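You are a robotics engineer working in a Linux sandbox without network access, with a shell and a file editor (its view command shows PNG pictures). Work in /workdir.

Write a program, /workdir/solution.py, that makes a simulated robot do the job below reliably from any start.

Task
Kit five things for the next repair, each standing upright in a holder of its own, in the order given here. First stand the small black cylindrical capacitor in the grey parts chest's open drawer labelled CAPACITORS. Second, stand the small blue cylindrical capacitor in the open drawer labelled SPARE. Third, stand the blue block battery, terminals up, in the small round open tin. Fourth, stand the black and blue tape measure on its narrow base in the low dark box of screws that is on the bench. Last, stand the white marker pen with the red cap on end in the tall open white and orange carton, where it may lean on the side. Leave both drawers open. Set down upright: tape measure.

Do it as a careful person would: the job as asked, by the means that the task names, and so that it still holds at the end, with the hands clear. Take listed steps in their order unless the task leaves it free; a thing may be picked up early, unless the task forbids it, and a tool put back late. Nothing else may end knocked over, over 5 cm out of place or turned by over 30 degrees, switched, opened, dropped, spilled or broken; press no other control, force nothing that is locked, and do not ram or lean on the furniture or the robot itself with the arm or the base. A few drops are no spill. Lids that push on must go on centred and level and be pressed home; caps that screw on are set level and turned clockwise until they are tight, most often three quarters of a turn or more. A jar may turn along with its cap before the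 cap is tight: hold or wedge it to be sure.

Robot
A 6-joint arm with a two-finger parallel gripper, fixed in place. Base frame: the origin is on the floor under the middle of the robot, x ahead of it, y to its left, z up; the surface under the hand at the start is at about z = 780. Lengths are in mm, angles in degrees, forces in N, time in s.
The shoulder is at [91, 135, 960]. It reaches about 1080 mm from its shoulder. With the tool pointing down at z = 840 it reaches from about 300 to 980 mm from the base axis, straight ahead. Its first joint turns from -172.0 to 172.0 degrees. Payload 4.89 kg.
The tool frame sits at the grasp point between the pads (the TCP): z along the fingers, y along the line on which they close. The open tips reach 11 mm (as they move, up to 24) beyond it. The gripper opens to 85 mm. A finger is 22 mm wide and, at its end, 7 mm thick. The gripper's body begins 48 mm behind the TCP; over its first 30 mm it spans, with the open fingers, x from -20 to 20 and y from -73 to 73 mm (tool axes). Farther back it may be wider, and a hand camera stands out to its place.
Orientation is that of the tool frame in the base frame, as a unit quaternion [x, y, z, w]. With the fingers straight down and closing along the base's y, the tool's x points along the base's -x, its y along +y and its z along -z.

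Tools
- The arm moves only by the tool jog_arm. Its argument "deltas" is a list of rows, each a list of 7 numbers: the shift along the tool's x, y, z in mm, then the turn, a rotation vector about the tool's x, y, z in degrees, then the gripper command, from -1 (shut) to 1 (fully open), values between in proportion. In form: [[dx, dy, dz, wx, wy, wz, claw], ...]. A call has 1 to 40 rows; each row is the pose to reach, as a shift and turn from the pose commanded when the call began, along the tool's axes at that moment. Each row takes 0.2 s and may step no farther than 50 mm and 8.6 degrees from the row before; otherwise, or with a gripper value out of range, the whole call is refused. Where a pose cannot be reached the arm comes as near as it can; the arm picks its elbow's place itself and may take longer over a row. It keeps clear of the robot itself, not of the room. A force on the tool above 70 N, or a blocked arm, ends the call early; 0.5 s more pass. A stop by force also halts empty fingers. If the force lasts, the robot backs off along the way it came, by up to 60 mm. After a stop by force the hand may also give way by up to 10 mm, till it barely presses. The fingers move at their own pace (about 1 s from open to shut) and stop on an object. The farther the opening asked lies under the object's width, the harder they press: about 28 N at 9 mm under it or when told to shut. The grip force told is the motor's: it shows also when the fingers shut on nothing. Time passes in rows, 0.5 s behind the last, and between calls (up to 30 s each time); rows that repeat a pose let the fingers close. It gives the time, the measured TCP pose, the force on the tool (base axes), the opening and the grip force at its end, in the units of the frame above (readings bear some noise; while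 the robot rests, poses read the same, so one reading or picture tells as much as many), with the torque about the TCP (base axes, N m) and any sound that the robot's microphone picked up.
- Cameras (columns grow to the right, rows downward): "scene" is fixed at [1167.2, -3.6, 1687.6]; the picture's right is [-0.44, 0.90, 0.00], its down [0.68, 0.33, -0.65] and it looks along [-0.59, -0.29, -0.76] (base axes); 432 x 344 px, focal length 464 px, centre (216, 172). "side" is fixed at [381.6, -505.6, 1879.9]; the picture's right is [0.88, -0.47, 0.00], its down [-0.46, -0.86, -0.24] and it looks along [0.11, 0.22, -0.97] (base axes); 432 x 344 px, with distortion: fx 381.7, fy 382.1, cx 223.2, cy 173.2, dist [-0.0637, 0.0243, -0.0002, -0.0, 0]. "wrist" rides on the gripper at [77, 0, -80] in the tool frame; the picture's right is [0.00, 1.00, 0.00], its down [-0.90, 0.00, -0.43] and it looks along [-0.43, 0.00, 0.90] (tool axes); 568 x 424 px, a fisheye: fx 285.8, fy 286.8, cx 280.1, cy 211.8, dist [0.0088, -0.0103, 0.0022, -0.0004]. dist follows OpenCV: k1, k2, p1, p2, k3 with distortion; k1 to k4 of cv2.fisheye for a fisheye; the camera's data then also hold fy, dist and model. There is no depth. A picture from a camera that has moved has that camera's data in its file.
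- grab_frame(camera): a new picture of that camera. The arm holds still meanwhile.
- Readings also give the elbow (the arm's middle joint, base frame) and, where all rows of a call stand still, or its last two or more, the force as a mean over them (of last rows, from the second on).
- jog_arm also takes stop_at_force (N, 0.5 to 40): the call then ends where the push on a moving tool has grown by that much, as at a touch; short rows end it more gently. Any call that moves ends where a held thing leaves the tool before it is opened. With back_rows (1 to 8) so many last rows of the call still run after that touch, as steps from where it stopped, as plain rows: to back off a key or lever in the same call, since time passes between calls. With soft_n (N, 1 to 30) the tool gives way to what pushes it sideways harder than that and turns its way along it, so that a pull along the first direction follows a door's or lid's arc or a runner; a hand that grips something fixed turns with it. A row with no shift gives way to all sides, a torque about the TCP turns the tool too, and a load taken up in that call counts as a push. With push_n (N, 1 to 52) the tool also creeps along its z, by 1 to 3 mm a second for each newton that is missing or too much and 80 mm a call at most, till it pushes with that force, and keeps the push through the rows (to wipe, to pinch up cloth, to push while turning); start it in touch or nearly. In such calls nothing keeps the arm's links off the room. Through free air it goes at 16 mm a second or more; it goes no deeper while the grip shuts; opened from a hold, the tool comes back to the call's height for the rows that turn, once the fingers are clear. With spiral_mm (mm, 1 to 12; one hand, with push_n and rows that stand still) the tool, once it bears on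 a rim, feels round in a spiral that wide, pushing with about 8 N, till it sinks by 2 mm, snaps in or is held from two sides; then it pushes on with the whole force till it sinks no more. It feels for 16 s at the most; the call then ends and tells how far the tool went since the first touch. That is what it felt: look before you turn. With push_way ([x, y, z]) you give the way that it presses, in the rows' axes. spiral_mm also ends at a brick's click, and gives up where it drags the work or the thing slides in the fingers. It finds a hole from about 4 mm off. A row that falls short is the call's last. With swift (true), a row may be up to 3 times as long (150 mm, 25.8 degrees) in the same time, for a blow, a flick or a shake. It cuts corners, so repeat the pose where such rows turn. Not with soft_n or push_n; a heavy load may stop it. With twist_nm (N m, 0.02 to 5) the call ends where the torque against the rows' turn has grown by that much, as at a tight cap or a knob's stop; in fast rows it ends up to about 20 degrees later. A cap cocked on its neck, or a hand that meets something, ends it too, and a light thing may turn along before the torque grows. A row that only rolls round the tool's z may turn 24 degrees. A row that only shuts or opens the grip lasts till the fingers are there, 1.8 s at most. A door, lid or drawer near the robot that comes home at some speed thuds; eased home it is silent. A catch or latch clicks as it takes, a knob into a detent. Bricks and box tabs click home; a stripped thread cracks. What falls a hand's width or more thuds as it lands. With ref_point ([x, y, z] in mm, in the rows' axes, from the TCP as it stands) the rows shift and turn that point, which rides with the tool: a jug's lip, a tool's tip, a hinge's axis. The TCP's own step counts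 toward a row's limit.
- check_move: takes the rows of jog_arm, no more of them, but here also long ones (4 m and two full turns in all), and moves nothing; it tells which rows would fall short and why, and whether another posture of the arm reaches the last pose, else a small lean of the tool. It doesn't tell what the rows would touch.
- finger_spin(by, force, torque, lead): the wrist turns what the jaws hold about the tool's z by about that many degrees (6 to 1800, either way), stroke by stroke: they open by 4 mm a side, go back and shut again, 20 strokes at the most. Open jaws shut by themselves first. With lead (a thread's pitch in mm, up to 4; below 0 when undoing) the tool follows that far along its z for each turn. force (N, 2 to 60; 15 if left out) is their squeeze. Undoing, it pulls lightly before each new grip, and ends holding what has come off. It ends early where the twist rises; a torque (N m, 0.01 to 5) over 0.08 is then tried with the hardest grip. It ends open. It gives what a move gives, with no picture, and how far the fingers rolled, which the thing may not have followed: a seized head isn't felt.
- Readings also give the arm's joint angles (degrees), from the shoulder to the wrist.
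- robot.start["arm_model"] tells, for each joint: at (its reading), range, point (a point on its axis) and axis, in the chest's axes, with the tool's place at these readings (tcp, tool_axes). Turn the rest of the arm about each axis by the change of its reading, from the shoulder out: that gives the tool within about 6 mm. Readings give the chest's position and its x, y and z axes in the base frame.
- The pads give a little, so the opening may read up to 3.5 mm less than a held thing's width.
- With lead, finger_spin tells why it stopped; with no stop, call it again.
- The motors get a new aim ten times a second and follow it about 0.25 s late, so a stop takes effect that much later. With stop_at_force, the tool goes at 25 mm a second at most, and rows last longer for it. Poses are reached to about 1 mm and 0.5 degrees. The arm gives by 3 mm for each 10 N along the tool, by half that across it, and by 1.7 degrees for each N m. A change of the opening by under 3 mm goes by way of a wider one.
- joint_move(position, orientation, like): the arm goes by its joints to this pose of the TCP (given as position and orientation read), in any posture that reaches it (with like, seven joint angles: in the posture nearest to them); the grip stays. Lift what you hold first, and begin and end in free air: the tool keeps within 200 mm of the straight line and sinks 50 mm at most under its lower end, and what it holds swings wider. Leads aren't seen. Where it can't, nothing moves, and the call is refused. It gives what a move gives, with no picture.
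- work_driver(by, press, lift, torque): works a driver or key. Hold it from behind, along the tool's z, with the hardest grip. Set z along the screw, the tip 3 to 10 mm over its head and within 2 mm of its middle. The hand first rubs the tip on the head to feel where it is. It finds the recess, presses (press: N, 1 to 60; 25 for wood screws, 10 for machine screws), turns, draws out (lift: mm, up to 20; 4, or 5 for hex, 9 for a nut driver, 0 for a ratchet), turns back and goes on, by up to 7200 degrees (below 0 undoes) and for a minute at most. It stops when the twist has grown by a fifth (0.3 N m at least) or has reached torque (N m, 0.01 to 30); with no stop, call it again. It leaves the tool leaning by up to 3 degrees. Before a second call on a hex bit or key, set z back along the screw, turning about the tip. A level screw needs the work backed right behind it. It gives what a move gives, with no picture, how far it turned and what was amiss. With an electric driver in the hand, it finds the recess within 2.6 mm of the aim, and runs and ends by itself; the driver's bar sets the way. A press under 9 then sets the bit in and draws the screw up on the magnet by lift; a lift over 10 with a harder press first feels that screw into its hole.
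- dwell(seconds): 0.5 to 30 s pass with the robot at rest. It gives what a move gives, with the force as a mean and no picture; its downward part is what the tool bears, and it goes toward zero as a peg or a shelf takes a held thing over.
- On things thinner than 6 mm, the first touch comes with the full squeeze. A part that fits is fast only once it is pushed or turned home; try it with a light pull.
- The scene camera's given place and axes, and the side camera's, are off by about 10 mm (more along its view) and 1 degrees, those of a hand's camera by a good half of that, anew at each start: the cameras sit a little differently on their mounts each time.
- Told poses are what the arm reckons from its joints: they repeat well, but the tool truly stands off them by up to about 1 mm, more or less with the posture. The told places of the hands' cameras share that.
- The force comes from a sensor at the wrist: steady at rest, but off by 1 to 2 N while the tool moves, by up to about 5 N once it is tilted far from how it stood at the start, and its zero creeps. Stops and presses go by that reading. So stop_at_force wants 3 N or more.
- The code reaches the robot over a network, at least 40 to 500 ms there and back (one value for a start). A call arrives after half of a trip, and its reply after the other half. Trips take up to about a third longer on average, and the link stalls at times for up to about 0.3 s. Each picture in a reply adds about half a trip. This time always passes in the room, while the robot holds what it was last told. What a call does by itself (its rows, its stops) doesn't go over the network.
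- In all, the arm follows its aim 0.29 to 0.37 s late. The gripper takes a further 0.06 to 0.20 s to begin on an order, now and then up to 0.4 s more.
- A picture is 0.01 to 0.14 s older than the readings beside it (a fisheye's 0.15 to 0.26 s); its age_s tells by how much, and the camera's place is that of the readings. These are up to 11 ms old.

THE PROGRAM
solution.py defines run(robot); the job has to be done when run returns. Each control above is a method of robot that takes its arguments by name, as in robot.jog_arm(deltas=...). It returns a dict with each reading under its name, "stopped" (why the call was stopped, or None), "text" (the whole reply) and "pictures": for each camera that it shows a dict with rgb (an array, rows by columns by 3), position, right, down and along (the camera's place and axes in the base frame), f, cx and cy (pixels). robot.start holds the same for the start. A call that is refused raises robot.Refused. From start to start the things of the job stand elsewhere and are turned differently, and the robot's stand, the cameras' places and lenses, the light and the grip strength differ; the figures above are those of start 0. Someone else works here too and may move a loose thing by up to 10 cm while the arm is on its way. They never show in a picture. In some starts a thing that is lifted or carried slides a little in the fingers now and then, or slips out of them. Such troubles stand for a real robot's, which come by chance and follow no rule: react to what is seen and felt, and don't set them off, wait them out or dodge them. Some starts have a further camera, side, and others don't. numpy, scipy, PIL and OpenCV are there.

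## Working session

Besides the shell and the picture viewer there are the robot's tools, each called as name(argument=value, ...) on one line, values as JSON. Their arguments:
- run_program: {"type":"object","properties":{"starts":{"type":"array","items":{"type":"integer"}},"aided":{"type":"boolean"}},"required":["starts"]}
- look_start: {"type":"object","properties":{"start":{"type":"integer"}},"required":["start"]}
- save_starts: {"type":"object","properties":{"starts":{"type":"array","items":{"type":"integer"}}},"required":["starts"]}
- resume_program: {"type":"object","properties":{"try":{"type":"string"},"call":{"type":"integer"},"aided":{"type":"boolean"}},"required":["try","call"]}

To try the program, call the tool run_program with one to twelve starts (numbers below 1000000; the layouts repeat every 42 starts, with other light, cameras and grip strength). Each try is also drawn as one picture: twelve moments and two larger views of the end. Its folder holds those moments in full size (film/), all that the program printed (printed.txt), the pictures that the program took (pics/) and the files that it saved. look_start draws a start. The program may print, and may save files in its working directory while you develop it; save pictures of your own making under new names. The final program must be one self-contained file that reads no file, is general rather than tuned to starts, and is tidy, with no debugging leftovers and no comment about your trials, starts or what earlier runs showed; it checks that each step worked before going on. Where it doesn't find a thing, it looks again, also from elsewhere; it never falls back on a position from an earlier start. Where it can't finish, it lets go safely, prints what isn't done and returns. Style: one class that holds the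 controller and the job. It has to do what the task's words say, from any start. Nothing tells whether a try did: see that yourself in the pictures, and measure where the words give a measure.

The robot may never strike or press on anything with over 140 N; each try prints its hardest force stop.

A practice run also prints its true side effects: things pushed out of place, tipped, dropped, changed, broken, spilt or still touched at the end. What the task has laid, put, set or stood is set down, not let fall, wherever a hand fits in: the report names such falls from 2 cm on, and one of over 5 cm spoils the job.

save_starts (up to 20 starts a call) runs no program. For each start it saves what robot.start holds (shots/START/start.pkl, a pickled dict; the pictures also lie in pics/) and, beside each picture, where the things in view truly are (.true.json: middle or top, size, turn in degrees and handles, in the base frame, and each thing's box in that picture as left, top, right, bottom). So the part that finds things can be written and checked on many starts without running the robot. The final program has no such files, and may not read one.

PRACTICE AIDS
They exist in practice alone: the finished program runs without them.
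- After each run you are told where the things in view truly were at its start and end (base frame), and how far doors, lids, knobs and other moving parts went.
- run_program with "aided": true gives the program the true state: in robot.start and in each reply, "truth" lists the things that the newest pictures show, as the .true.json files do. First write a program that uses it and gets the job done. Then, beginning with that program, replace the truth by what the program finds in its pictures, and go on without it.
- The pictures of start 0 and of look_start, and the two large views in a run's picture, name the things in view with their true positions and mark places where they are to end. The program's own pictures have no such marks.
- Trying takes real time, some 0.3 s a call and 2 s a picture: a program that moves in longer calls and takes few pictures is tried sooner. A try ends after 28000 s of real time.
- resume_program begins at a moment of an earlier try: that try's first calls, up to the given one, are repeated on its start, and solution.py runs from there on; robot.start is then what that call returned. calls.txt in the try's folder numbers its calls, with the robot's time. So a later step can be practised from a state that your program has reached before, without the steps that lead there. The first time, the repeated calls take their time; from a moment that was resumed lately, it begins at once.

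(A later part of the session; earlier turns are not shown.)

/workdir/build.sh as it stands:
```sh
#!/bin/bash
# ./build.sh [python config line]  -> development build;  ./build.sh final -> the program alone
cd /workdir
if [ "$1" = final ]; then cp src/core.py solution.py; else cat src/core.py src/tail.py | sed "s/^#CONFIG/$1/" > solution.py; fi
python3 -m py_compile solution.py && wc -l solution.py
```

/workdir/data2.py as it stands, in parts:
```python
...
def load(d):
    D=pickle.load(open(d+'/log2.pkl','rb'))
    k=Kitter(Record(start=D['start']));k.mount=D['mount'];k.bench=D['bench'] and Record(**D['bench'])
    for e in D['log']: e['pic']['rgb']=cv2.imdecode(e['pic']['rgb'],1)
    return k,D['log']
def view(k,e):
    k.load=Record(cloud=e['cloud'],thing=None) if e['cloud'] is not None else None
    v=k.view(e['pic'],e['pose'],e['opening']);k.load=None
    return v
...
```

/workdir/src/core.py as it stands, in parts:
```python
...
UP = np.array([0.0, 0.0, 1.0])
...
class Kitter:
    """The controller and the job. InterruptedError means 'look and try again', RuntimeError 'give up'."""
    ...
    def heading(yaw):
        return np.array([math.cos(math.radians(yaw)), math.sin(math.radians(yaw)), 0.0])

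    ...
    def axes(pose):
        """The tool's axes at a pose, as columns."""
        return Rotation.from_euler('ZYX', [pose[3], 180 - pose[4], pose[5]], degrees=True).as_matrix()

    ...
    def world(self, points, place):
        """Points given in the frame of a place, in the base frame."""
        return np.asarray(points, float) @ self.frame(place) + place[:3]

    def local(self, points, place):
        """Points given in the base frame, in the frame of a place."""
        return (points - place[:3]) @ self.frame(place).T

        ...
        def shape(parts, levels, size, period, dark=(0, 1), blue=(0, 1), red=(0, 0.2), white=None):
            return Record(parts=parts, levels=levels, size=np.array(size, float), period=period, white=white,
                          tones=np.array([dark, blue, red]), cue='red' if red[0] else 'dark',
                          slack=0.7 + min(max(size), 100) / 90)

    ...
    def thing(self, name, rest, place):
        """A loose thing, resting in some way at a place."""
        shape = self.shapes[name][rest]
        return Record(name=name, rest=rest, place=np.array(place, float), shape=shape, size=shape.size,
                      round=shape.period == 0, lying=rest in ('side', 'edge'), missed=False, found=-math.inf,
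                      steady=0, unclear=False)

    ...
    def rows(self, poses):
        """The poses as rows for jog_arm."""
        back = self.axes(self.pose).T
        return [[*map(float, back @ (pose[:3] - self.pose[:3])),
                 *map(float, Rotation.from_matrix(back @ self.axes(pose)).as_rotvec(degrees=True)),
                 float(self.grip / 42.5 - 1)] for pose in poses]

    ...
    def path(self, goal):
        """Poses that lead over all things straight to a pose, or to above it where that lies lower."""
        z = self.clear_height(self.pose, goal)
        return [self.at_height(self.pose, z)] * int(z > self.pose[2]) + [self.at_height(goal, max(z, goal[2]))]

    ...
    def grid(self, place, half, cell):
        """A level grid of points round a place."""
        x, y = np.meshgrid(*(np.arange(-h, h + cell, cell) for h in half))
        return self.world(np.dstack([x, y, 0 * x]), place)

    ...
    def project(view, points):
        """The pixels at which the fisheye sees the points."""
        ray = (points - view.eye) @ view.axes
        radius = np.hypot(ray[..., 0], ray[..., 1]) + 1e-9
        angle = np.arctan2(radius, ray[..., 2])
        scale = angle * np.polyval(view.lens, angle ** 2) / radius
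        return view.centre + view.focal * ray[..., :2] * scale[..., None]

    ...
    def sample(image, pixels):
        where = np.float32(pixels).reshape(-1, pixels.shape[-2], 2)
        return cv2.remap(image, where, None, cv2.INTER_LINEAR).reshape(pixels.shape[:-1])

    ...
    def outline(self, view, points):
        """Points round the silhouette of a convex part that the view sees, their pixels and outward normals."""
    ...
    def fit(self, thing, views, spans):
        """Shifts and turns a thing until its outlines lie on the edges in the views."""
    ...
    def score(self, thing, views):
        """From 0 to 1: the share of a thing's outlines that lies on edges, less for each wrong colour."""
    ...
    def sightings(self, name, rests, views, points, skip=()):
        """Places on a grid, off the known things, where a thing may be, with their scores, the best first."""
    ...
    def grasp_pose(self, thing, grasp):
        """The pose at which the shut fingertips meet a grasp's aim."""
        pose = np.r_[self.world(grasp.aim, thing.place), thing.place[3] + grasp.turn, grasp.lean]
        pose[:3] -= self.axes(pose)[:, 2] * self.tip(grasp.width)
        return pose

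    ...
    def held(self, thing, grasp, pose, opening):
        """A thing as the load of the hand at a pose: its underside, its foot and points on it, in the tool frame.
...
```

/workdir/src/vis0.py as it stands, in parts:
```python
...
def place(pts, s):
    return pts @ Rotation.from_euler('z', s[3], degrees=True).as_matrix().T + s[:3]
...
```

View /workdir/v/a.png

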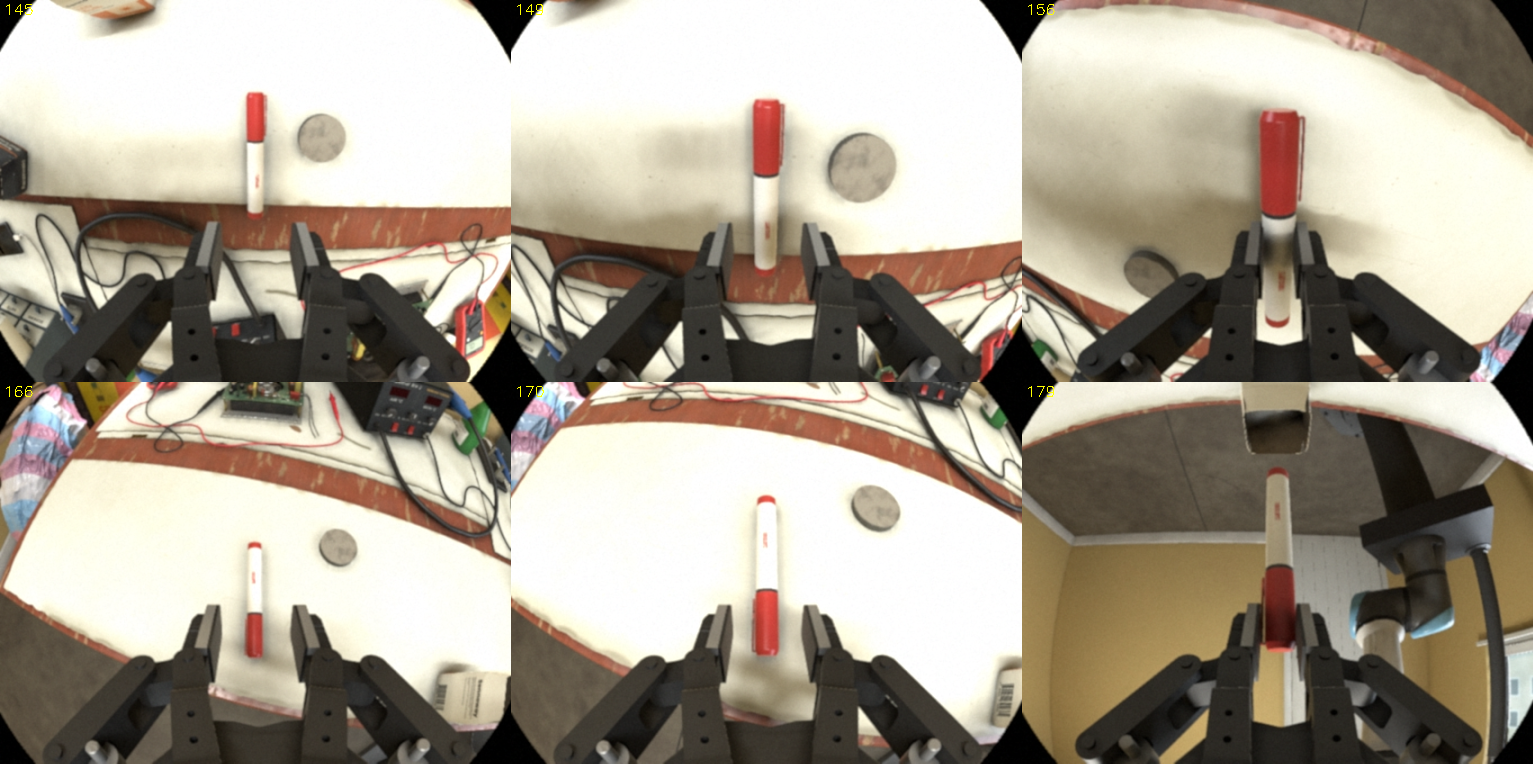

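View /workdir/runs/036_start203/film.png

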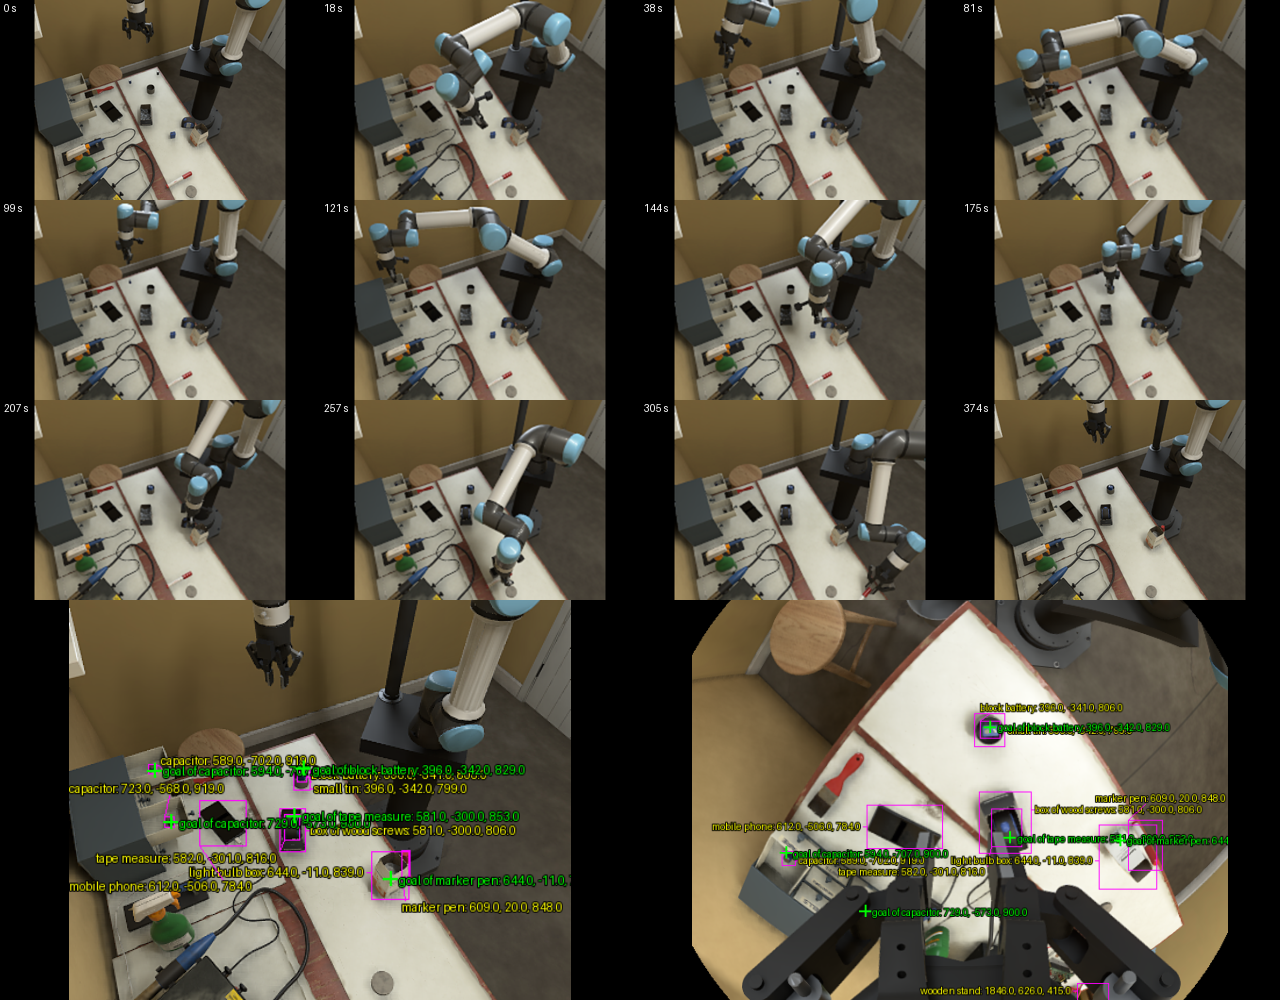

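```bash
cd /workdir && cat runs/036_start203/pics/179_wrist.json | head -c 700; echo; ./build.sh "ONLY = ['marker']"
```

```text
{"position": [715.5, -77.3, 1067.2], "right": [-0.6752, -0.7376, 0.0017], "down": [-0.2481, 0.2293, 0.9412], "along": [-0.6947, 0.6351, -0.3378], "f": 285.8, "cx": 280.1, "cy": 211.8, "fy": 286.8, "dist": [0.0088, -0.0103, 0.0022, -0.0004], "model": "fisheye", "age_s": 0.182}
1390 solution.py
```

run_program(starts=[203,197], aided=true)

```text
start 203: the program ran to its end; ended at 785 s after 325 calls; force stops 0; side effects: none; picture: runs/037_start203/film.png
truly, at the start (base frame, mm): capacitor middle [242.0, -348.0, 798.0], turned 13.0 degrees; capacitors drawer top [729.0, -573.0, 900.0], turned -135.0 degrees; capacitor middle [374.0, -490.0, 798.0], turned -72.0 degrees; spare drawer top [594.0, -707.0, 900.0], turned -135.0 degrees; block battery middle [651.0, -123.0, 804.0], turned -58.0 degrees; small tin middle [395.0, -342.0, 799.0], turned -160.0 degrees; tape measure middle [556.0, -63.0, 813.0], turned -76.0 degrees; box of wood screws middle [581.0, -300.0, 806.0], turned 22.0 degrees; marker pen middle [853.0, -29.0, 789.0], turned 137.0 degrees; light bulb box middle [624.0, 6.0, 839.0], turned -132.0 degrees; wooden stand middle [1846.0, 626.0, 415.0], turned -76.0 degrees; mobile phone middle [612.0, -506.0, 784.0], turned 150.0 degrees
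truly, at the end (base frame, mm): capacitor middle [242.0, -348.0, 798.0], turned 13.0 degrees; capacitors drawer top [729.0, -573.0, 900.0], turned -135.0 degrees; capacitor middle [374.0, -490.0, 798.0], turned -72.0 degrees; spare drawer top [594.0, -707.0, 900.0], turned -135.0 degrees; block battery middle [645.0, -126.0, 804.0], turned -58.0 degrees; small tin middle [395.0, -342.0, 799.0], turned -160.0 degrees; tape measure middle [556.0, -63.0, 813.0], turned -76.0 degrees; box of wood screws middle [581.0, -300.0, 806.0], turned 22.0 degrees; marker pen middle [735.0, -90.0, 789.0], turned -150.0 degrees; light bulb box middle [624.0, 6.0, 839.0], turned -132.0 degrees; wooden stand middle [1846.0, 626.0, 415.0], turned -76.0 degrees; mobile phone middle [612.0, -506.0, 784.0], turned 150.0 degrees
truly, parts that move: air heat knob turns from 0 (shut) to 270 (open) degrees: 0 at the start, 0 to 0 on the way, 0 at the end; air flow knob turns from 0 (shut) to 270 (open) degrees: 135 at the start, 135 to 135 on the way, 135 at the end; iron heat knob turns from 0 (shut) to 270 (open) degrees: 0 at the start, 0 to 0 on the way, 0 at the end; air switch turns from -12 (shut) to 12 (open) degrees: -12 at the start, -12 to -12 on the way, -12 at the end; alcohol spray bottle trigger turns from 0 (shut) to 20 (open) degrees: -0 at the start, -0 to -0 on the way, -0 at the end; right bench drawer slides from 0 (shut) to 300 (open) mm: 0 at the start, 0 to 0 on the way, 0 at the end; capacitors drawer slides from 0 (shut) to 105 (open) mm: 105 at the start, 105 to 105 on the way, 105 at the end; spare drawer slides from 0 (shut) to 105 (open) mm: 105 at the start, 105 to 105 on the way, 105 at the end






















































































































































































































































































































































































































































































































































































































































































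











































































































































































































































































































































































































































































































































































































































































































































































































































































































































































































































































































































































































































































































































































































































































































































































































































































































































































































































































































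.

start 197: the program ran to its end; ended at 228 s after 103 calls; force stops 0; side effects: none; picture: runs/037_start197/film.png
truly, at the start (base frame, mm): capacitor middle [612.0, -188.0, 798.0], turned 108.0 degrees; capacitors drawer top [693.0, -608.0, 900.0], turned -135.0 degrees; capacitor middle [409.0, -423.0, 798.0], turned -168.0 degrees; spare drawer top [559.0, -743.0, 900.0], turned -135.0 degrees; block battery middle [403.0, -335.0, 804.0], turned 63.0 degrees; small tin middle [299.0, -494.0, 799.0], turned -163.0 degrees; tape measure middle [581.0, -221.0, 813.0], turned 131.0 degrees; box of wood screws middle [457.0, -484.0, 806.0], turned -134.0 degrees; marker pen middle [766.0, 126.0, 789.0], turned 167.0 degrees; light bulb box middle [704.0, -182.0, 839.0], turned -106.0 degrees; wooden stand middle [1811.0, 591.0, 415.0], turned -76.0 degrees
truly, at the end (base frame, mm): capacitor middle [612.0, -188.0, 798.0], turned 108.0 degrees; capacitors drawer top [693.0, -608.0, 900.0], turned -135.0 degrees; capacitor middle [409.0, -423.0, 798.0], turned -168.0 degrees; spare drawer top [559.0, -743.0, 900.0], turned -135.0 degrees; block battery middle [403.0, -335.0, 804.0], turned 63.0 degrees; small tin middle [299.0, -494.0, 799.0], turned -163.0 degrees; tape measure middle [581.0, -221.0, 813.0], turned 131.0 degrees; box of wood screws middle [457.0, -484.0, 806.0], turned -134.0 degrees; marker pen middle [706.0, -181.0, 850.0], turned 118.0 degrees; light bulb box middle [704.0, -182.0, 839.0], turned -106.0 degrees; wooden stand middle [1811.0, 591.0, 415.0], turned -76.0 degrees
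truly, parts that move: air heat knob turns from 0 (shut) to 270 (open) degrees: 0 at the start, 0 to 0 on the way, 0 at the end; air flow knob turns from 0 (shut) to 270 (open) degrees: 135 at the start, 135 to 135 on the way, 135 at the end; iron heat knob turns from 0 (shut) to 270 (open) degrees: 0 at the start, 0 to 0 on the way, 0 at the end; alcohol spray bottle trigger turns from 0 (shut) to 20 (open) degrees: -0 at the start, -0 to -0 on the way, -0 at the end; capacitors drawer slides from 0 (shut) to 105 (open) mm: 105 at the start, 105 to 105 on the way, 105 at the end; spare drawer slides from 0 (shut) to 105 (open) mm: 105 at the start, 105 to 105 on the way, 105 at the end; cells drawer slides from 0 (shut) to 105 (open) mm: 0 at the start, 0 to 0 on the way, 0 at the end; resistors drawer slides from 0 (shut) to 105 (open) mm: 0 at the start, 0 to 0 on the way, 0 at the end

























































































































































































































































































































































































































































































































































































































































































































































































































































































































































































































































































































































































































































































































































































































































































































































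








































































































































































































































































































































































































































































































































































































































































































































































































































































































































































































































.
```

```bash
cd /workdir && echo == 203; grep -v '^$' runs/037_start203/printed.txt | grep -E 'SOUGHT|^PICK|Trying|Stopped|While|Done: marker|LOWER|AFTER|CONFIRM|THING (marker|carton)|MOUNT' | cut -c1-170 | head -70; echo == 197;  grep -v '^$' runs/037_start197/printed.txt | grep -E 'SEE|BEST|THING [btsmc]|MOUNT' | cut -c1-170 | head -40
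```

```text
== 203
BENCH [ 656.1 -148.2  780.   -45.5] 1003.8111645083263 MOUNT [ -1.4   2.1 -14.8   0.7  -0.2  -0.2]
THING carton [622.9   6.8 780.  -42.2] 0.90 ERR [-1.1  0.8] -0.2 tilt 0
THING marker [853.1 -30.5 780.  136.6] 0.88 ERR [ 0.1 -1.5] -0.4 tilt 0
PICK marker side [853.1 -30.5 807.4 -43.4   0.    0. ] 38.0 gap 100.3
  CONFIRM marker True 1.00 by [ 1.  -0.4  0.3] ERR [ 1.1 -1.9] -0.1 tilt 0
  CONFIRM marker True 0.75 by [-0.6  1.   0. ] ERR [ 0.5 -0.9] -0.1 tilt 0
LOWER marker [736.5 -90.2 807.4  30.    0.    0. ]
AFTER [('marker', [735.0, -90.0, 789.0], 0), ('carton', [624.0, 6.0, 839.0], 0)]
PICK marker side [ 679.2 -123.2  807.  -150.1  -45.     0. ] 38.0 gap 38.1
  CONFIRM marker True 0.87 by [ 0.4 -0.4  0. ] ERR [ 2.  -0.5] -0.1 tilt 0
  CONFIRM marker True 0.80 by [-0.6 -0.6  0.3] ERR [ 1.3 -1.2] 0.2 tilt 0
Trying again: something is in the way of the fingers.
SOUGHT marker side [735.8 -90.4 780.  209.6] 0.88 ERR [ 0.8 -0.4] -0.4 tilt 0 [735.0, -90.0, 789.0]
PICK marker side [ 678.2 -123.2  807.  -150.4  -45.     0. ] 38.0 gap 37.2
  CONFIRM marker True 0.88 by [ 0.6 -0.4  0.5] ERR [ 1.4 -0.8] 0.2 tilt 0
  CONFIRM marker True 0.79 by [-0.4 -0.4  0. ] ERR [ 1.  -1.2] 0.2 tilt 0
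Trying again: something is in the way of the fingers.
SOUGHT marker side [735.4 -90.5 780.  209.8] 0.87 ERR [ 0.4 -0.5] -0.2 tilt 0 [735.0, -90.0, 789.0]
PICK marker side [ 677.9 -123.4  807.  -150.2  -45.     0. ] 38.0 gap 36.9
  CONFIRM marker True 0.87 by [1. 0. 0.] ERR [ 1.4 -0.5] -0.2 tilt 0
  CONFIRM marker True 0.79 by [ 0.  -0.4  0.5] ERR [ 1.4 -0.9] 0.3 tilt 0
Trying again: something is in the way of the fingers.
SOUGHT marker side [735.5 -90.4 780.  209.6] 0.87 ERR [ 0.5 -0.4] -0.4 tilt 0 [735.0, -90.0, 789.0]
PICK marker side [ 677.9 -123.2  807.  -150.4  -45.     0. ] 38.0 gap 37.0
  CONFIRM marker True 0.89 by [1.  0.  0.3] ERR [ 1.5 -0.4] -0.1 tilt 0
  CONFIRM marker True 0.79 by [-0.4 -0.6  0.3] ERR [ 1.2 -1.1] 0.2 tilt 0
Trying again: something is in the way of the fingers.
SOUGHT marker side [735.5 -90.7 780.  209.8] 0.87 ERR [ 0.5 -0.7] -0.2 tilt 0 [735.0, -90.0, 789.0]
PICK marker side [ 677.9 -123.6  807.  -150.2  -45.     0. ] 38.0 gap 36.8
  CONFIRM marker True 0.93 by [1.8 0.  0.3] ERR [ 2.2 -0.7] 0.1 tilt 0
  CONFIRM marker True 0.79 by [-0.8 -0.4  0. ] ERR [ 1.5 -1. ] 0.1 tilt 0
Trying again: something is in the way of the fingers.
SOUGHT marker side [735.7 -90.6 780.  209.5] 0.87 ERR [ 0.7 -0.6] -0.5 tilt 0 [735.0, -90.0, 789.0]
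PICK marker side [ 678.1 -123.2  807.  -150.5  -45.     0. ] 38.0 gap 37.0
  CONFIRM marker True 0.90 by [1.  0.4 0.6] ERR [ 1.7 -0.2] 0.1 tilt 0
  CONFIRM marker True 0.80 by [ 0.  -0.6  0. ] ERR [ 1.7 -0.8] 0.1 tilt 0
Trying again: something is in the way of the fingers.
SOUGHT marker side [735.7 -90.7 780.  209.3] 0.88 ERR [ 0.7 -0.7] -0.7 tilt 0 [735.0, -90.0, 789.0]
PICK marker side [ 677.9 -123.1  807.  -150.7  -45.     0. ] 38.0 gap 36.8
  CONFIRM marker True 0.89 by [1.  0.  0.8] ERR [ 1.7 -0.7] 0.2 tilt 0
  CONFIRM marker True 0.79 by [-0.4 -0.4  0. ] ERR [ 1.3 -1.1] 0.2 tilt 0
Trying again: something is in the way of the fingers.
SOUGHT marker side [735.6 -90.7 780.  209.8] 0.86 ERR [ 0.6 -0.7] -0.2 tilt 0 [735.0, -90.0, 789.0]
PICK marker side [ 678.1 -123.5  807.  -150.2  -45.     0. ] 38.0 gap 36.9
  CONFIRM marker True 0.90 by [1.  0.2 0.2] ERR [ 1.6 -0.4] -0.0 tilt 0
  CONFIRM marker True 0.79 by [-0.2 -0.6  0. ] ERR [ 1.3 -1. ] -0.0 tilt 0
Trying again: something is in the way of the fingers.
SOUGHT marker side [735.8 -90.4 780.  209.8] 0.88 ERR [ 0.8 -0.4] -0.2 tilt 0 [735.0, -90.0, 789.0]
PICK marker side [ 678.2 -123.3  807.  -150.2  -45.     0. ] 38.0 gap 37.3
  CONFIRM marker True 0.89 by [0.6 0.  0.3] ERR [ 1.4 -0.4] 0.1 tilt 0
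  CONFIRM marker True 0.79 by [ 0.  -0.6  0. ] ERR [ 1.4 -1. ] 0.1 tilt 0
Trying again: something is in the way of the fingers.
SOUGHT marker side [735.6 -90.6 780.  209.6] 0.87 ERR [ 0.6 -0.6] -0.4 tilt 0 [735.0, -90.0, 789.0]
PICK marker side [ 678.  -123.3  807.  -150.4  -45.     0. ] 38.0 gap 37.0
  CONFIRM marker True 0.88 by [1.  0.  0.3] ERR [ 1.6 -0.6] -0.1 tilt 0
  CONFIRM marker True 0.80 by [ 0.  -0.4  0.3] ERR [ 1.6 -0.9] 0.2 tilt 0
Trying again: something is in the way of the fingers.
SOUGHT marker side [735.9 -90.7 780.  209.8] 0.88 ERR [ 0.9 -0.7] -0.2 tilt 0 [735.0, -90.0, 789.0]
PICK marker side [ 678.4 -123.5  807.  -150.2  -45.     0. ] 38.0 gap 37.2
  CONFIRM marker True 0.91 by [0.9 0.1 0.2] ERR [ 1.8 -0.5] -0.0 tilt 0
  CONFIRM marker True 0.80 by [-0.4 -0.4  0. ] ERR [ 1.4 -0.9] -0.0 tilt 0
Trying again: something is in the way of the fingers.
SOUGHT marker side [735.7 -90.5 780.  209.5] 0.87 ERR [ 0.7 -0.5] -0.5 tilt 0 [735.0, -90.0, 789.0]
PICK marker side [ 678.  -123.1  807.  -150.5  -45.     0. ] 38.0 gap 37.1
  CONFIRM marker True 0.89 by [ 0.9 -0.2  0.5] ERR [ 1.6 -0.7] 0.0 tilt 0
  CONFIRM marker True 0.79 by [-0.4 -0.4  0.1] ERR [ 1.2 -1.1] 0.1 tilt 0
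Trying again: something is in the way of the fingers.
SOUGHT marker side [735.5 -90.7 780.  209.8] 0.87 ERR [ 0.5 -0.7] -0.2 tilt 0 [735.0, -90.0, 789.0]
PICK marker side [ 678.  -123.6  807.  -150.2  -45.     0. ] 38.0 gap 36.9
  CONFIRM marker True 0.88 by [1. 0. 0.] ERR [ 1.5 -0.7] -0.2 tilt 0
== 197
  SEE chest 3 up [ 716. -765.  -45.] 0.79 | up [ 711. -670.   46.] 0.44 | up [ 645. -694.  -45.] 0.41
  SEE knob 3 up [ 512. -695.  -45.] 0.91 | up [ 646. -562.  -45.] 0.89 | up [ 649. -568.  -45.] 0.75
  SEE black capacitor 10 up [ 879. -187.  -46.] 0.74 | up [ 471. -431.  -46.] 0.68 | up [ 612. -188.  -46.] 0.67
  SEE blue capacitor 10 up [ 409. -422.  -46.] 1.00 | up [ 612. -188.  -46.] 0.76 | up [ 405. -328.  -46.] 0.75
  SEE battery 10 up [ 403. -335.   64.] 0.98 | up [ 408. -334.  -30.] 0.62 | up [ 401. -331.  -20.] 0.62
  SEE tin 10 up [ 300. -493.  -46.] 1.00 | up [ 420. -506.  -46.] 0.61 | up [ 492. -470.  -46.] 0.60
  SEE tape measure 10 up [ 580. -221.  -49.] 0.96 | up [ 577. -224.  -41.] 0.76 | up [ 437. -502.  -39.] 0.65
  SEE screw box 10 up [ 457. -481.   47.] 0.95 | up [ 463. -472.   46.] 0.75 | up [ 484. -451.   46.] 0.51
  SEE marker 10 side [765. 124. 167.] 0.97 | side [ 433. -612.  -19.] 0.68 | side [ 443. -609.  -30.] 0.35
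  SEE carton 10 up [ 703. -182.  -16.] 0.97 | up [ 892. -178.   15.] 0.72 | up [ 894. -171.  -41.] 0.71
  SEE black capacitor 10 up [ 879. -186.  -46.] 0.75 | up [ 871. -185.  -46.] 0.73 | up [ 612. -188.  -46.] 0.67
  SEE black capacitor 3 side [ 950. -210.  -19.] 0.59 | side [ 958. -213.  -20.] 0.59 | side [ 938. -206.  -20.] 0.58
  BEST black capacitor side [ 950. -210.  -19.] 0.59 old 0.00
  SEE black capacitor 3 up [ 613. -188.  -46.] 0.90 | side [ 611. -191.   51.] 0.63 | side [ 617. -191.  -31.] 0.49
  BEST black capacitor up [ 613. -188.  -46.] 0.90 old 0.00
BENCH [ 637.5 -170.   780.   -46. ] 1051.3094176753812 MOUNT [-0.6 -4.3  6.6  0.  -0.2 -0.6]
THING chest [ 715.6 -764.9  780.   -45.1] 0.00 
THING blue capacitor [ 409.2 -422.5  780.   -46. ] 1.00 ERR [0.2 0.5] 0.0 tilt 0
THING tin [ 300.2 -493.3  780.   -46. ] 1.00 ERR [1.2 0.7] 0.0 tilt 0
THING battery [ 403.3 -335.   780.    64.2] 0.98 ERR [0.3 0. ] 1.2 tilt 0
THING carton [ 702.6 -182.2  780.   -15.6] 0.97 ERR [-1.4 -0.2] 0.4 tilt 0
THING marker [765.4 124.2 780.  167.2] 0.97 ERR [-0.6 -1.8] 0.2 tilt 0
THING tape measure [ 580.4 -220.5  780.   -48.6] 0.96 ERR [-0.6  0.5] 0.4 tilt 1
THING screw box [ 456.5 -480.8  780.    46.7] 0.95 ERR [-0.5  3.2] 0.7 tilt 0
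THING black capacitor [ 612.9 -188.3  780.   -46. ] 0.90 ERR [ 0.9 -0.3] 0.0 tilt 0
  SEE marker 1 side [766. 124. 167.] 0.89 | up [708. 133. -46.] 0.08 | down [709. 137. -46.] 0.06
  BEST marker side [766. 124. 167.] 0.89 old 0.97
  SEE marker 1 side [826. 160. 164.] 0.47 | side [741. 184. -16.] 0.14 | side [804. 235.  61.] 0.02
  BEST marker side [826. 160. 164.] 0.47 old 0.00
  SEE marker 3 side [827. 160. 164.] 0.94 | down [859. -17. -46.] 0.12 | down [876.   1. -46.] 0.11
  BEST marker side [827. 160. 164.] 0.94 old 0.00
  SEE marker 1 side [826. 161. 164.] 0.88 | side [824. 152. 145.] 0.33 | up [770. 173. -46.] 0.08
  BEST marker side [826. 161. 164.] 0.88 old 0.00
  SEE marker 1 side [826. 161. 164.] 0.80 | side [824. 153. 146.] 0.32 | down [807. 166. -46.] 0.14
  BEST marker side [826. 161. 164.] 0.80 old 0.00
  SEE marker 1 side [851. 123. 150.] 0.98 | side [848. 118. 142.] 0.52 | side [841. 111. 132.] 0.41
  BEST marker side [851. 123. 150.] 0.98 old 0.00
  SEE marker 1 side [850. 123. 150.] 0.82 | side [845. 116. 132.] 0.32 | side [835. 127. 144.] 0.28
  BEST marker side [850. 123. 150.] 0.82 old 0.00
  SEE carton 1 up [ 704. -184.  -15.] 0.98 | up [ 701. -199.  -13.] 0.61 | up [ 708. -168.  -16.] 0.51
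```

```bash
cd /workdir && cat > pics.py <<'EOF'
# views from the pictures of an unaided run
from data2 import *
import json
def pic(path):
    j=json.load(open(path[:-4]+'.json'));p={k:(np.array(v,float) if isinstance(v,list) else v) for k,v in j.items()}
    p['rgb']=cv2.imread(path)[...,::-1].copy()
    cam=np.array([p['right'],p['down'],p['along']]).T
    a=math.atan2(.43,.90);intool=np.array([[0,1,0],[-math.cos(a),0,-math.sin(a)],[-math.sin(a),0,math.cos(a)]]).T
    R=Rotation.from_matrix(cam@intool.T);tcp=p['position']-R.apply([77,0,-80])
    yaw=math.degrees(math.atan2(*(R.as_matrix()[:,1][[0,1]]*[-1,1])))
    t=(Rotation.from_matrix(Kitter.axes([0,0,0,yaw,0,0])).inv()*R).as_euler('ZYX',degrees=True)
    return p,np.array([*tcp,yaw-t[0],-t[1],t[2]])
EOF
cat > /tmp/t3.py <<'EOF'
import sys; sys.path.insert(0,'/workdir')
from pics import *
k,L=load('runs/037_start203')
p,pose=pic('runs/036_start203/pics/179_wrist.png');print(pose)
v=k.view(p,pose,17)
c=k.thing('carton','up',[624,6,780,-42]);print('true score',k.score(c,[v]));k.fit(c,[v],(4,1.5,.5));print(c.place,k.score(c,[v]))
p0,pose0=pic('runs/036_start203/pics/170_wrist.png');v0=k.view(p0,pose0,38)
m=k.sightings('marker',['side'],[v0],k.grid([820,180,780,-45],(150,150),2))[0];print('marker',m.place,m.score,pose0)
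g=Record(aim=[math.copysign(49,math.cos(math.radians(pose0[3]-m.place[3])))*1,0,2+11*math.sin(math.radians(-pose0[4]))],turn=pose0[3]-m.place[3],lean=pose0[4:],width=18)
gp=k.grasp_pose(m,g);print('grasp',gp)
ld=k.held(m,g,gp,17);foot=pose[:3]+k.axes(pose)@ld.foot;print('foot expected',foot,k.project(v,foot))
im=cv2.resize(p['rgb'][...,::-1],None,fx=3,fy=3,interpolation=cv2.INTER_CUBIC)
tip=k.tip(17)*UP
for ang in (-20,-10,0,10,20):
    f=tip+Rotation.from_euler('y',ang,degrees=True).apply(ld.foot-tip);w=pose[:3]+k.axes(pose)@f;q=k.project(v,w);print(ang,w,q)
    cv2.circle(im,(int(q[0]*3+1),int(q[1]*3+1)),3,(0,255,0) if ang==0 else (255,0,0),-1)
for q in k.outline(v,k.world(c.shape.parts[0],c.place)).pixels: cv2.circle(im,(int(q[0]*3+1),int(q[1]*3+1)),1,(0,255,255),-1)
cv2.imwrite('v/a.png',im[:1000,500:1200])
EOF
python3 /tmp/t3.py
```

```text
[ 633.62   -2.35 1064.53  137.43   44.72   -0.14]
true score 0.8339517712593079
[621.38   8.62 780.   -40.69] 0.942573070526123
marker [880.34 162.57 780.   150.17] 0.7991299629211426 [824.24 195.33 854.6  149.87 -45.43   0.26]
grasp [822.74 195.57 806.96 149.87 -45.43   0.26]
foot expected [620.06   9.96 930.7 ] [283.13  87.96]
-20 [590.73  36.82 938.11] [282.8  130.38]
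-10 [605.15  23.61 932.66] [282.95 108.95]
0 [620.06   9.96 930.7 ] [283.13  87.96]
10 [634.99  -3.71 932.27] [283.34  67.58]
20 [649.5  -16.98 937.33] [283.6   48.06]
```

View /workdir/v/a.png

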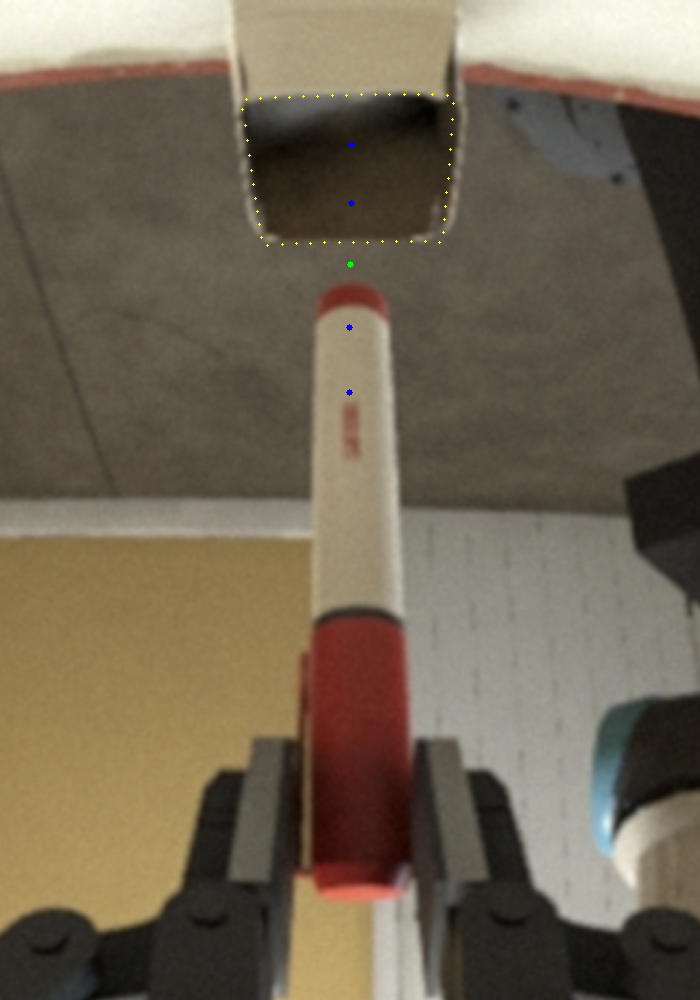

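```bash
cd /workdir && cat > /tmp/t4.py <<'EOF'
import sys; sys.path.insert(0,'/workdir')
from data2 import *
out=[]
for d in sorted(x[:-9] for x in glob.glob('runs/0*/log2.pkl')):
    try: k,L=load(d)
    except Exception as x: continue
    first=True
    for i,e in enumerate(L):
        if e['current']=='marker' and e['tag'].endswith('expect') and e['cloud'] is not None and 'marker' in e['true']:
            t=e['true']['marker'];c=e['pose'][:3]+k.axes(e['pose'])@e['cloud'].mean(0)
            off=k.local(np.array(t['centre']),np.r_[c,e['pose'][3]])
            out.append(dict(d=d,i=i,e=e,mount=k.mount,start=k.reading,off=off,tilt=t.get('tilt'),t=t))
pickle.dump(out,open('/tmp/held.pkl','wb'))
O=np.array([o['off'] for o in out]);print(len(out),'along/across/up percentiles');print(np.percentile(O,[0,2,10,50,90,98,100],axis=0))
for o in sorted(out,key=lambda o:-abs(o['off'][0]))[:24]: print(o['d'],o['i'],o['off'],o['tilt'],o['e']['pose'][4].round(),o['e']['opening'])
EOF
python3 /tmp/t4.py
```

```text
213 along/across/up percentiles
[[-2.36 -2.36 -3.74]
 [-1.32 -1.81 -2.64]
 [-0.57 -1.06 -1.06]
 [ 0.25  0.13  0.02]
 [ 2.7   1.87  1.72]
 [ 4.68  2.36  2.35]
 [12.49  2.95  3.65]]
runs/025_start147 34 [12.49 -0.33  0.68] 96 45.0 19.2
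runs/026_start147 31 [ 4.84  1.94 -0.84] 94 52.0 16.8
runs/019_start27 53 [4.78 0.75 0.78] 95 45.0 16.8
runs/033_start173 27 [ 4.7  -0.78  0.32] 94 45.0 20.0
runs/026_start147 32 [ 4.68  1.87 -1.07] 94 52.0 16.8
runs/027_start160 35 [ 4.66 -0.72 -0.43] 93 45.0 20.1
runs/019_start27 54 [4.28 1.01 0.52] 95 45.0 16.8
runs/027_start160 34 [ 4.19 -0.1  -0.06] 93 45.0 20.1
runs/027_start157 39 [ 4.08  1.86 -2.18] 92 45.0 16.8
runs/033_start173 28 [ 3.96 -1.02  0.8 ] 94 45.0 20.0
runs/025_start145 40 [3.85 0.58 0.34] 94 45.0 20.0
runs/025_start145 39 [ 3.76 -0.66  0.67] 94 45.0 20.0
runs/017_start16 42 [ 3.75  1.62 -0.93] 93 45.0 16.6
runs/017_start16 43 [ 3.69  2.06 -1.17] 94 45.0 16.6
runs/028_start162 35 [ 3.5  -0.2  -0.37] 92 45.0 19.8
runs/030_start161 20 [ 3.45 -0.53 -0.07] 92 45.0 20.0
runs/027_start157 40 [ 3.43  1.63 -2.1 ] 93 45.0 16.8
runs/028_start162 34 [ 2.92 -0.88  0.17] 92 45.0 19.8
runs/025_start137 72 [2.78 1.2  1.84] 92 45.0 16.8
runs/027_start161 37 [ 2.74 -0.8  -1.22] 91 45.0 20.0
runs/026_start133 23 [2.73 1.33 0.71] 92 45.0 16.8
runs/032_start177 22 [ 2.71  0.59 -0.3 ] 90 -0.0 18.0
runs/030_start161 19 [ 2.64 -0.29 -0.41] 92 45.0 20.0
runs/029_start169 88 [2.49 1.51 0.86] 92 45.0 16.6
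```

```bash
cd /workdir && cat > /tmp/t5.py <<'EOF'
import sys; sys.path.insert(0,'/workdir')
from pics import *
out=pickle.load(open('/tmp/held.pkl','rb'))
k=Kitter(Record(start=out[0]['start']))
def gauge(k,v,pose,cloud,cap_near,prior=(0.004,0.004,0.01),w=1.2,plug=-58.5,ring=22.5,r=8):
    centre=cloud.mean(0);u,s,vt=np.linalg.svd(cloud-centre);a=vt[0];tip=k.tip(17)*UP
    a=a*np.sign(a@(centre-tip))      # toward the foot
    sw,sl,sh=(x.ravel()[:,None] for x in np.meshgrid(np.arange(-10,20.),np.arange(-6,25.),np.arange(-6,12.)))
    ax=Rotation.from_rotvec(-sw*[0,1,0],degrees=True).apply(a);n=np.cross(ax,[0,1,0]);n*=-np.sign(n[0]@([77,0,-80]-centre))
    mid=tip+ax*((centre-tip)@a+sl)+n*((centre-tip)@n[len(n)//2]*0+sh)
    e=-1 if cap_near else 1
    score=0
    for at,side,way in ((-67,-1 if cap_near else 1,1),(plug,-1,-1),(ring,-1,1),(66,1 if cap_near else -1,-1)):
        P=mid[:,None]+ax[:,None]*(e*(at+way*np.array([2*w,w,-w,-2*w])))[None,:,None]+n[:,None]*side*(r if abs(at)<60 else r-1.2)
        red=k.sample(v.red,k.project(v,P@k.axes(pose).T+pose[:3]).reshape(-1,4,2)) if len(P)<32000 else None
        score=score+red@[.5,.5,-.5,-.5]
    cost=score-prior[0]*abs(sw[:,0])-prior[1]*abs(sl[:,0])-prior[2]*abs(sh[:,0])
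    i=cost.argmax()
    return mid[i],ax[i],score[i],(sw[i,0],sl[i,0],sh[i,0])
S=[]
for o in out:
    e=o['e']
    if e['pose'][4]<30 or o['tilt'] is None: continue
    k.mount=o['mount'];v=k.view(e['pic'],e['pose'],e['opening']);S.append((o,v))
def test(show=False,**kw):
    E=[]
    for o,v in S:
        e=o['e'];pose=e['pose']
        r=max((gauge(k,v,pose,e['cloud'],c,**kw)+(c,) for c in (True,False)),key=lambda r:r[2])
        R=k.axes(pose);foot=pose[:3]+R@(r[0]+67.5*r[1]);h=k.heading(pose[3])
        tilt=o['tilt'];cand=[np.array(o['t']['centre'])@h+s*67.5*math.sin(math.radians(tilt-90)) for s in (1,-1)]
        c=pose[:3]+R@e['cloud'].mean(0)
        truefoot=cand[0] if abs(o['off'][0])<1.2 else max(cand,key=lambda x:x*np.sign(o['off'][0]))
        if abs(o['off'][0])<1.2: truefoot=np.mean(cand)
        E.append((foot@h-truefoot,c@h-truefoot,(pose[:3]+R@r[0])[2]-o['t']['centre'][2],r[2],r[4],*r[3]))
    E=np.array(E,float)
    print(kw,'gauged',np.percentile(E[:,0],[0,5,50,95,100]),'assumed',np.percentile(E[:,1],[0,5,50,95,100]),'z',np.percentile(E[:,2],[0,50,100]),'score',np.percentile(E[:,3],[0,5,50]))
    if show:
        for i in np.argsort(-abs(E[:,0]))[:8].tolist()+np.argsort(-abs(E[:,1]))[:5].tolist(): print(S[i][0]['d'],S[i][0]['i'],E[i])
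        print('cap near',np.median(E[E[:,4]==1],axis=0),'plug near',np.median(E[E[:,4]==0],axis=0),(E[:,4]==1).sum(),len(E))
if __name__=='__main__':
    test(True)
    k2,L=load('runs/037_start203');p,pose=pic('runs/036_start203/pics/179_wrist.png');v=k2.view(p,pose,17)
    cl=[o for o,_ in S if abs(o['e']['pose'][4]-45)<1][0]['e']['cloud'];r=gauge(k2,v,pose,cl,True);print(r,pose[:3]+k.axes(pose)@(r[0]+67.5*r[1]))
EOF
time python3 /tmp/t5.py
```

```text
{} gauged [-7.68 -3.83 -0.89  3.67  8.39] assumed [-19.54  -8.21  -0.25   0.88   2.73] z [-1.95  0.36  2.42] score [1.15 1.62 2.21]
runs/030_start156 20 [ 8.39 -0.12  0.63  1.23  1.    7.    0.   -6.  ]
runs/023_start136 38 [-7.68 -0.37 -0.91  1.15  1.    0.   -1.   -6.  ]
runs/017_start12 64 [ 6.51 -0.14  0.76  1.91  0.    5.    3.   -2.  ]
runs/019_start24 59 [ 5.22  1.32 -0.32  1.51  1.    5.    0.   -5.  ]
runs/033_start179 40 [ 5.2  -0.18  0.18  1.93  0.    1.   -1.    4.  ]
runs/030_start157 24 [-5.19 -2.85  0.84  2.12  1.    1.   -1.   -4.  ]
runs/016_start6 34 [-5.17 -0.62  0.17  2.06  0.   -4.   -2.    4.  ]
runs/020_start36 39 [-5.14  0.    1.78  2.34  0.   -3.   -2.    2.  ]
runs/025_start147 34 [  1.88 -19.54   1.19   2.22   1.    11.    -1.     0.  ]
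runs/019_start27 53 [ -2.64 -10.66   0.42   1.89   0.     2.    -1.     5.  ]
runs/019_start27 54 [ -2.64 -10.16   0.63   1.74   0.     1.    -1.     6.  ]
runs/026_start147 31 [-3.81 -9.55  1.91  2.24  0.    1.   -1.    3.  ]
runs/033_start173 27 [ 0.03 -9.41 -0.45  2.59  1.    7.    0.   -4.  ]
cap near [-0.72 -0.27  0.36  2.11  1.    3.    0.   -5.  ] plug near [-1.07 -0.23  0.36  2.26  0.   -1.   -1.    4.  ] 108 199
(array([30.54, -0.07, 61.55]), array([ 0.6, -0. ,  0.8]), np.float64(2.037460669875145), (np.float64(8.0), np.float64(-1.0), np.float64(-2.0))) [610.99  18.27 932.41]
real	0m16.316s
user	0m15.278s
sys	0m1.229s
```

```bash
cd /workdir && cat > /tmp/t6.py <<'EOF'
import sys; sys.path.insert(0,'/tmp')
from t5 import *
from PIL import Image
us=np.arange(-90,90,.5);rows={True:[],False:[]};rows2={True:[],False:[]}
for o,v in S:
    e=o['e'];pose=e['pose'];cloud=e['cloud']
    if abs(o['off'][0])>1.0 or o['tilt']!=90: continue
    centre=cloud.mean(0);a=np.linalg.svd(cloud-centre)[2][0];a*=np.sign(a@(centre-k.tip(17)*UP));n=np.cross(a,[0,1,0]);n*=np.sign(n@([77,0,-80]-centre))
    prof=lambda r:k.sample(v.red,k.project(v,(centre+us[:,None]*a+r*n)@k.axes(pose).T+pose[:3])[None])[0]
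    p=prof(8);cap=p[(us>-50)&(us<-30)].mean()>.5
    rows[cap].append(p);rows2[cap].append(prof(0))
for c in (True,False):
  for name,rr in (('near generator',rows),('axis',rows2)):
    P=np.array(rr[c]);m=np.median(P,0);d=np.diff((m>0.55).astype(int));print('cap near' if c else 'plug near',name,len(P),[(us[i]+.25,d[i]) for i in np.nonzero(d)[0]])
im=np.vstack([np.array(rows[True]),np.ones((3,len(us))),np.array(rows[False])])
cv2.imwrite('/workdir/v/a.png',cv2.resize((im*255).astype(np.uint8),None,fx=4,fy=5,interpolation=cv2.INTER_NEAREST))
EOF
python3 /tmp/t6.py
```

```text
cap near near generator 62 [(np.float64(-66.75), np.int64(1)), (np.float64(-20.25), np.int64(-1)), (np.float64(61.25), np.int64(1)), (np.float64(65.75), np.int64(-1))]
cap near axis 62 [(np.float64(-66.25), np.int64(1)), (np.float64(-17.25), np.int64(-1)), (np.float64(70.25), np.int64(1)), (np.float64(74.25), np.int64(-1))]
plug near near generator 54 [(np.float64(-67.75), np.int64(1)), (np.float64(-60.75), np.int64(-1)), (np.float64(21.25), np.int64(1)), (np.float64(63.25), np.int64(-1))]
plug near axis 54 [(np.float64(-67.75), np.int64(1)), (np.float64(-60.25), np.int64(-1)), (np.float64(26.75), np.int64(1)), (np.float64(71.75), np.int64(-1))]
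```

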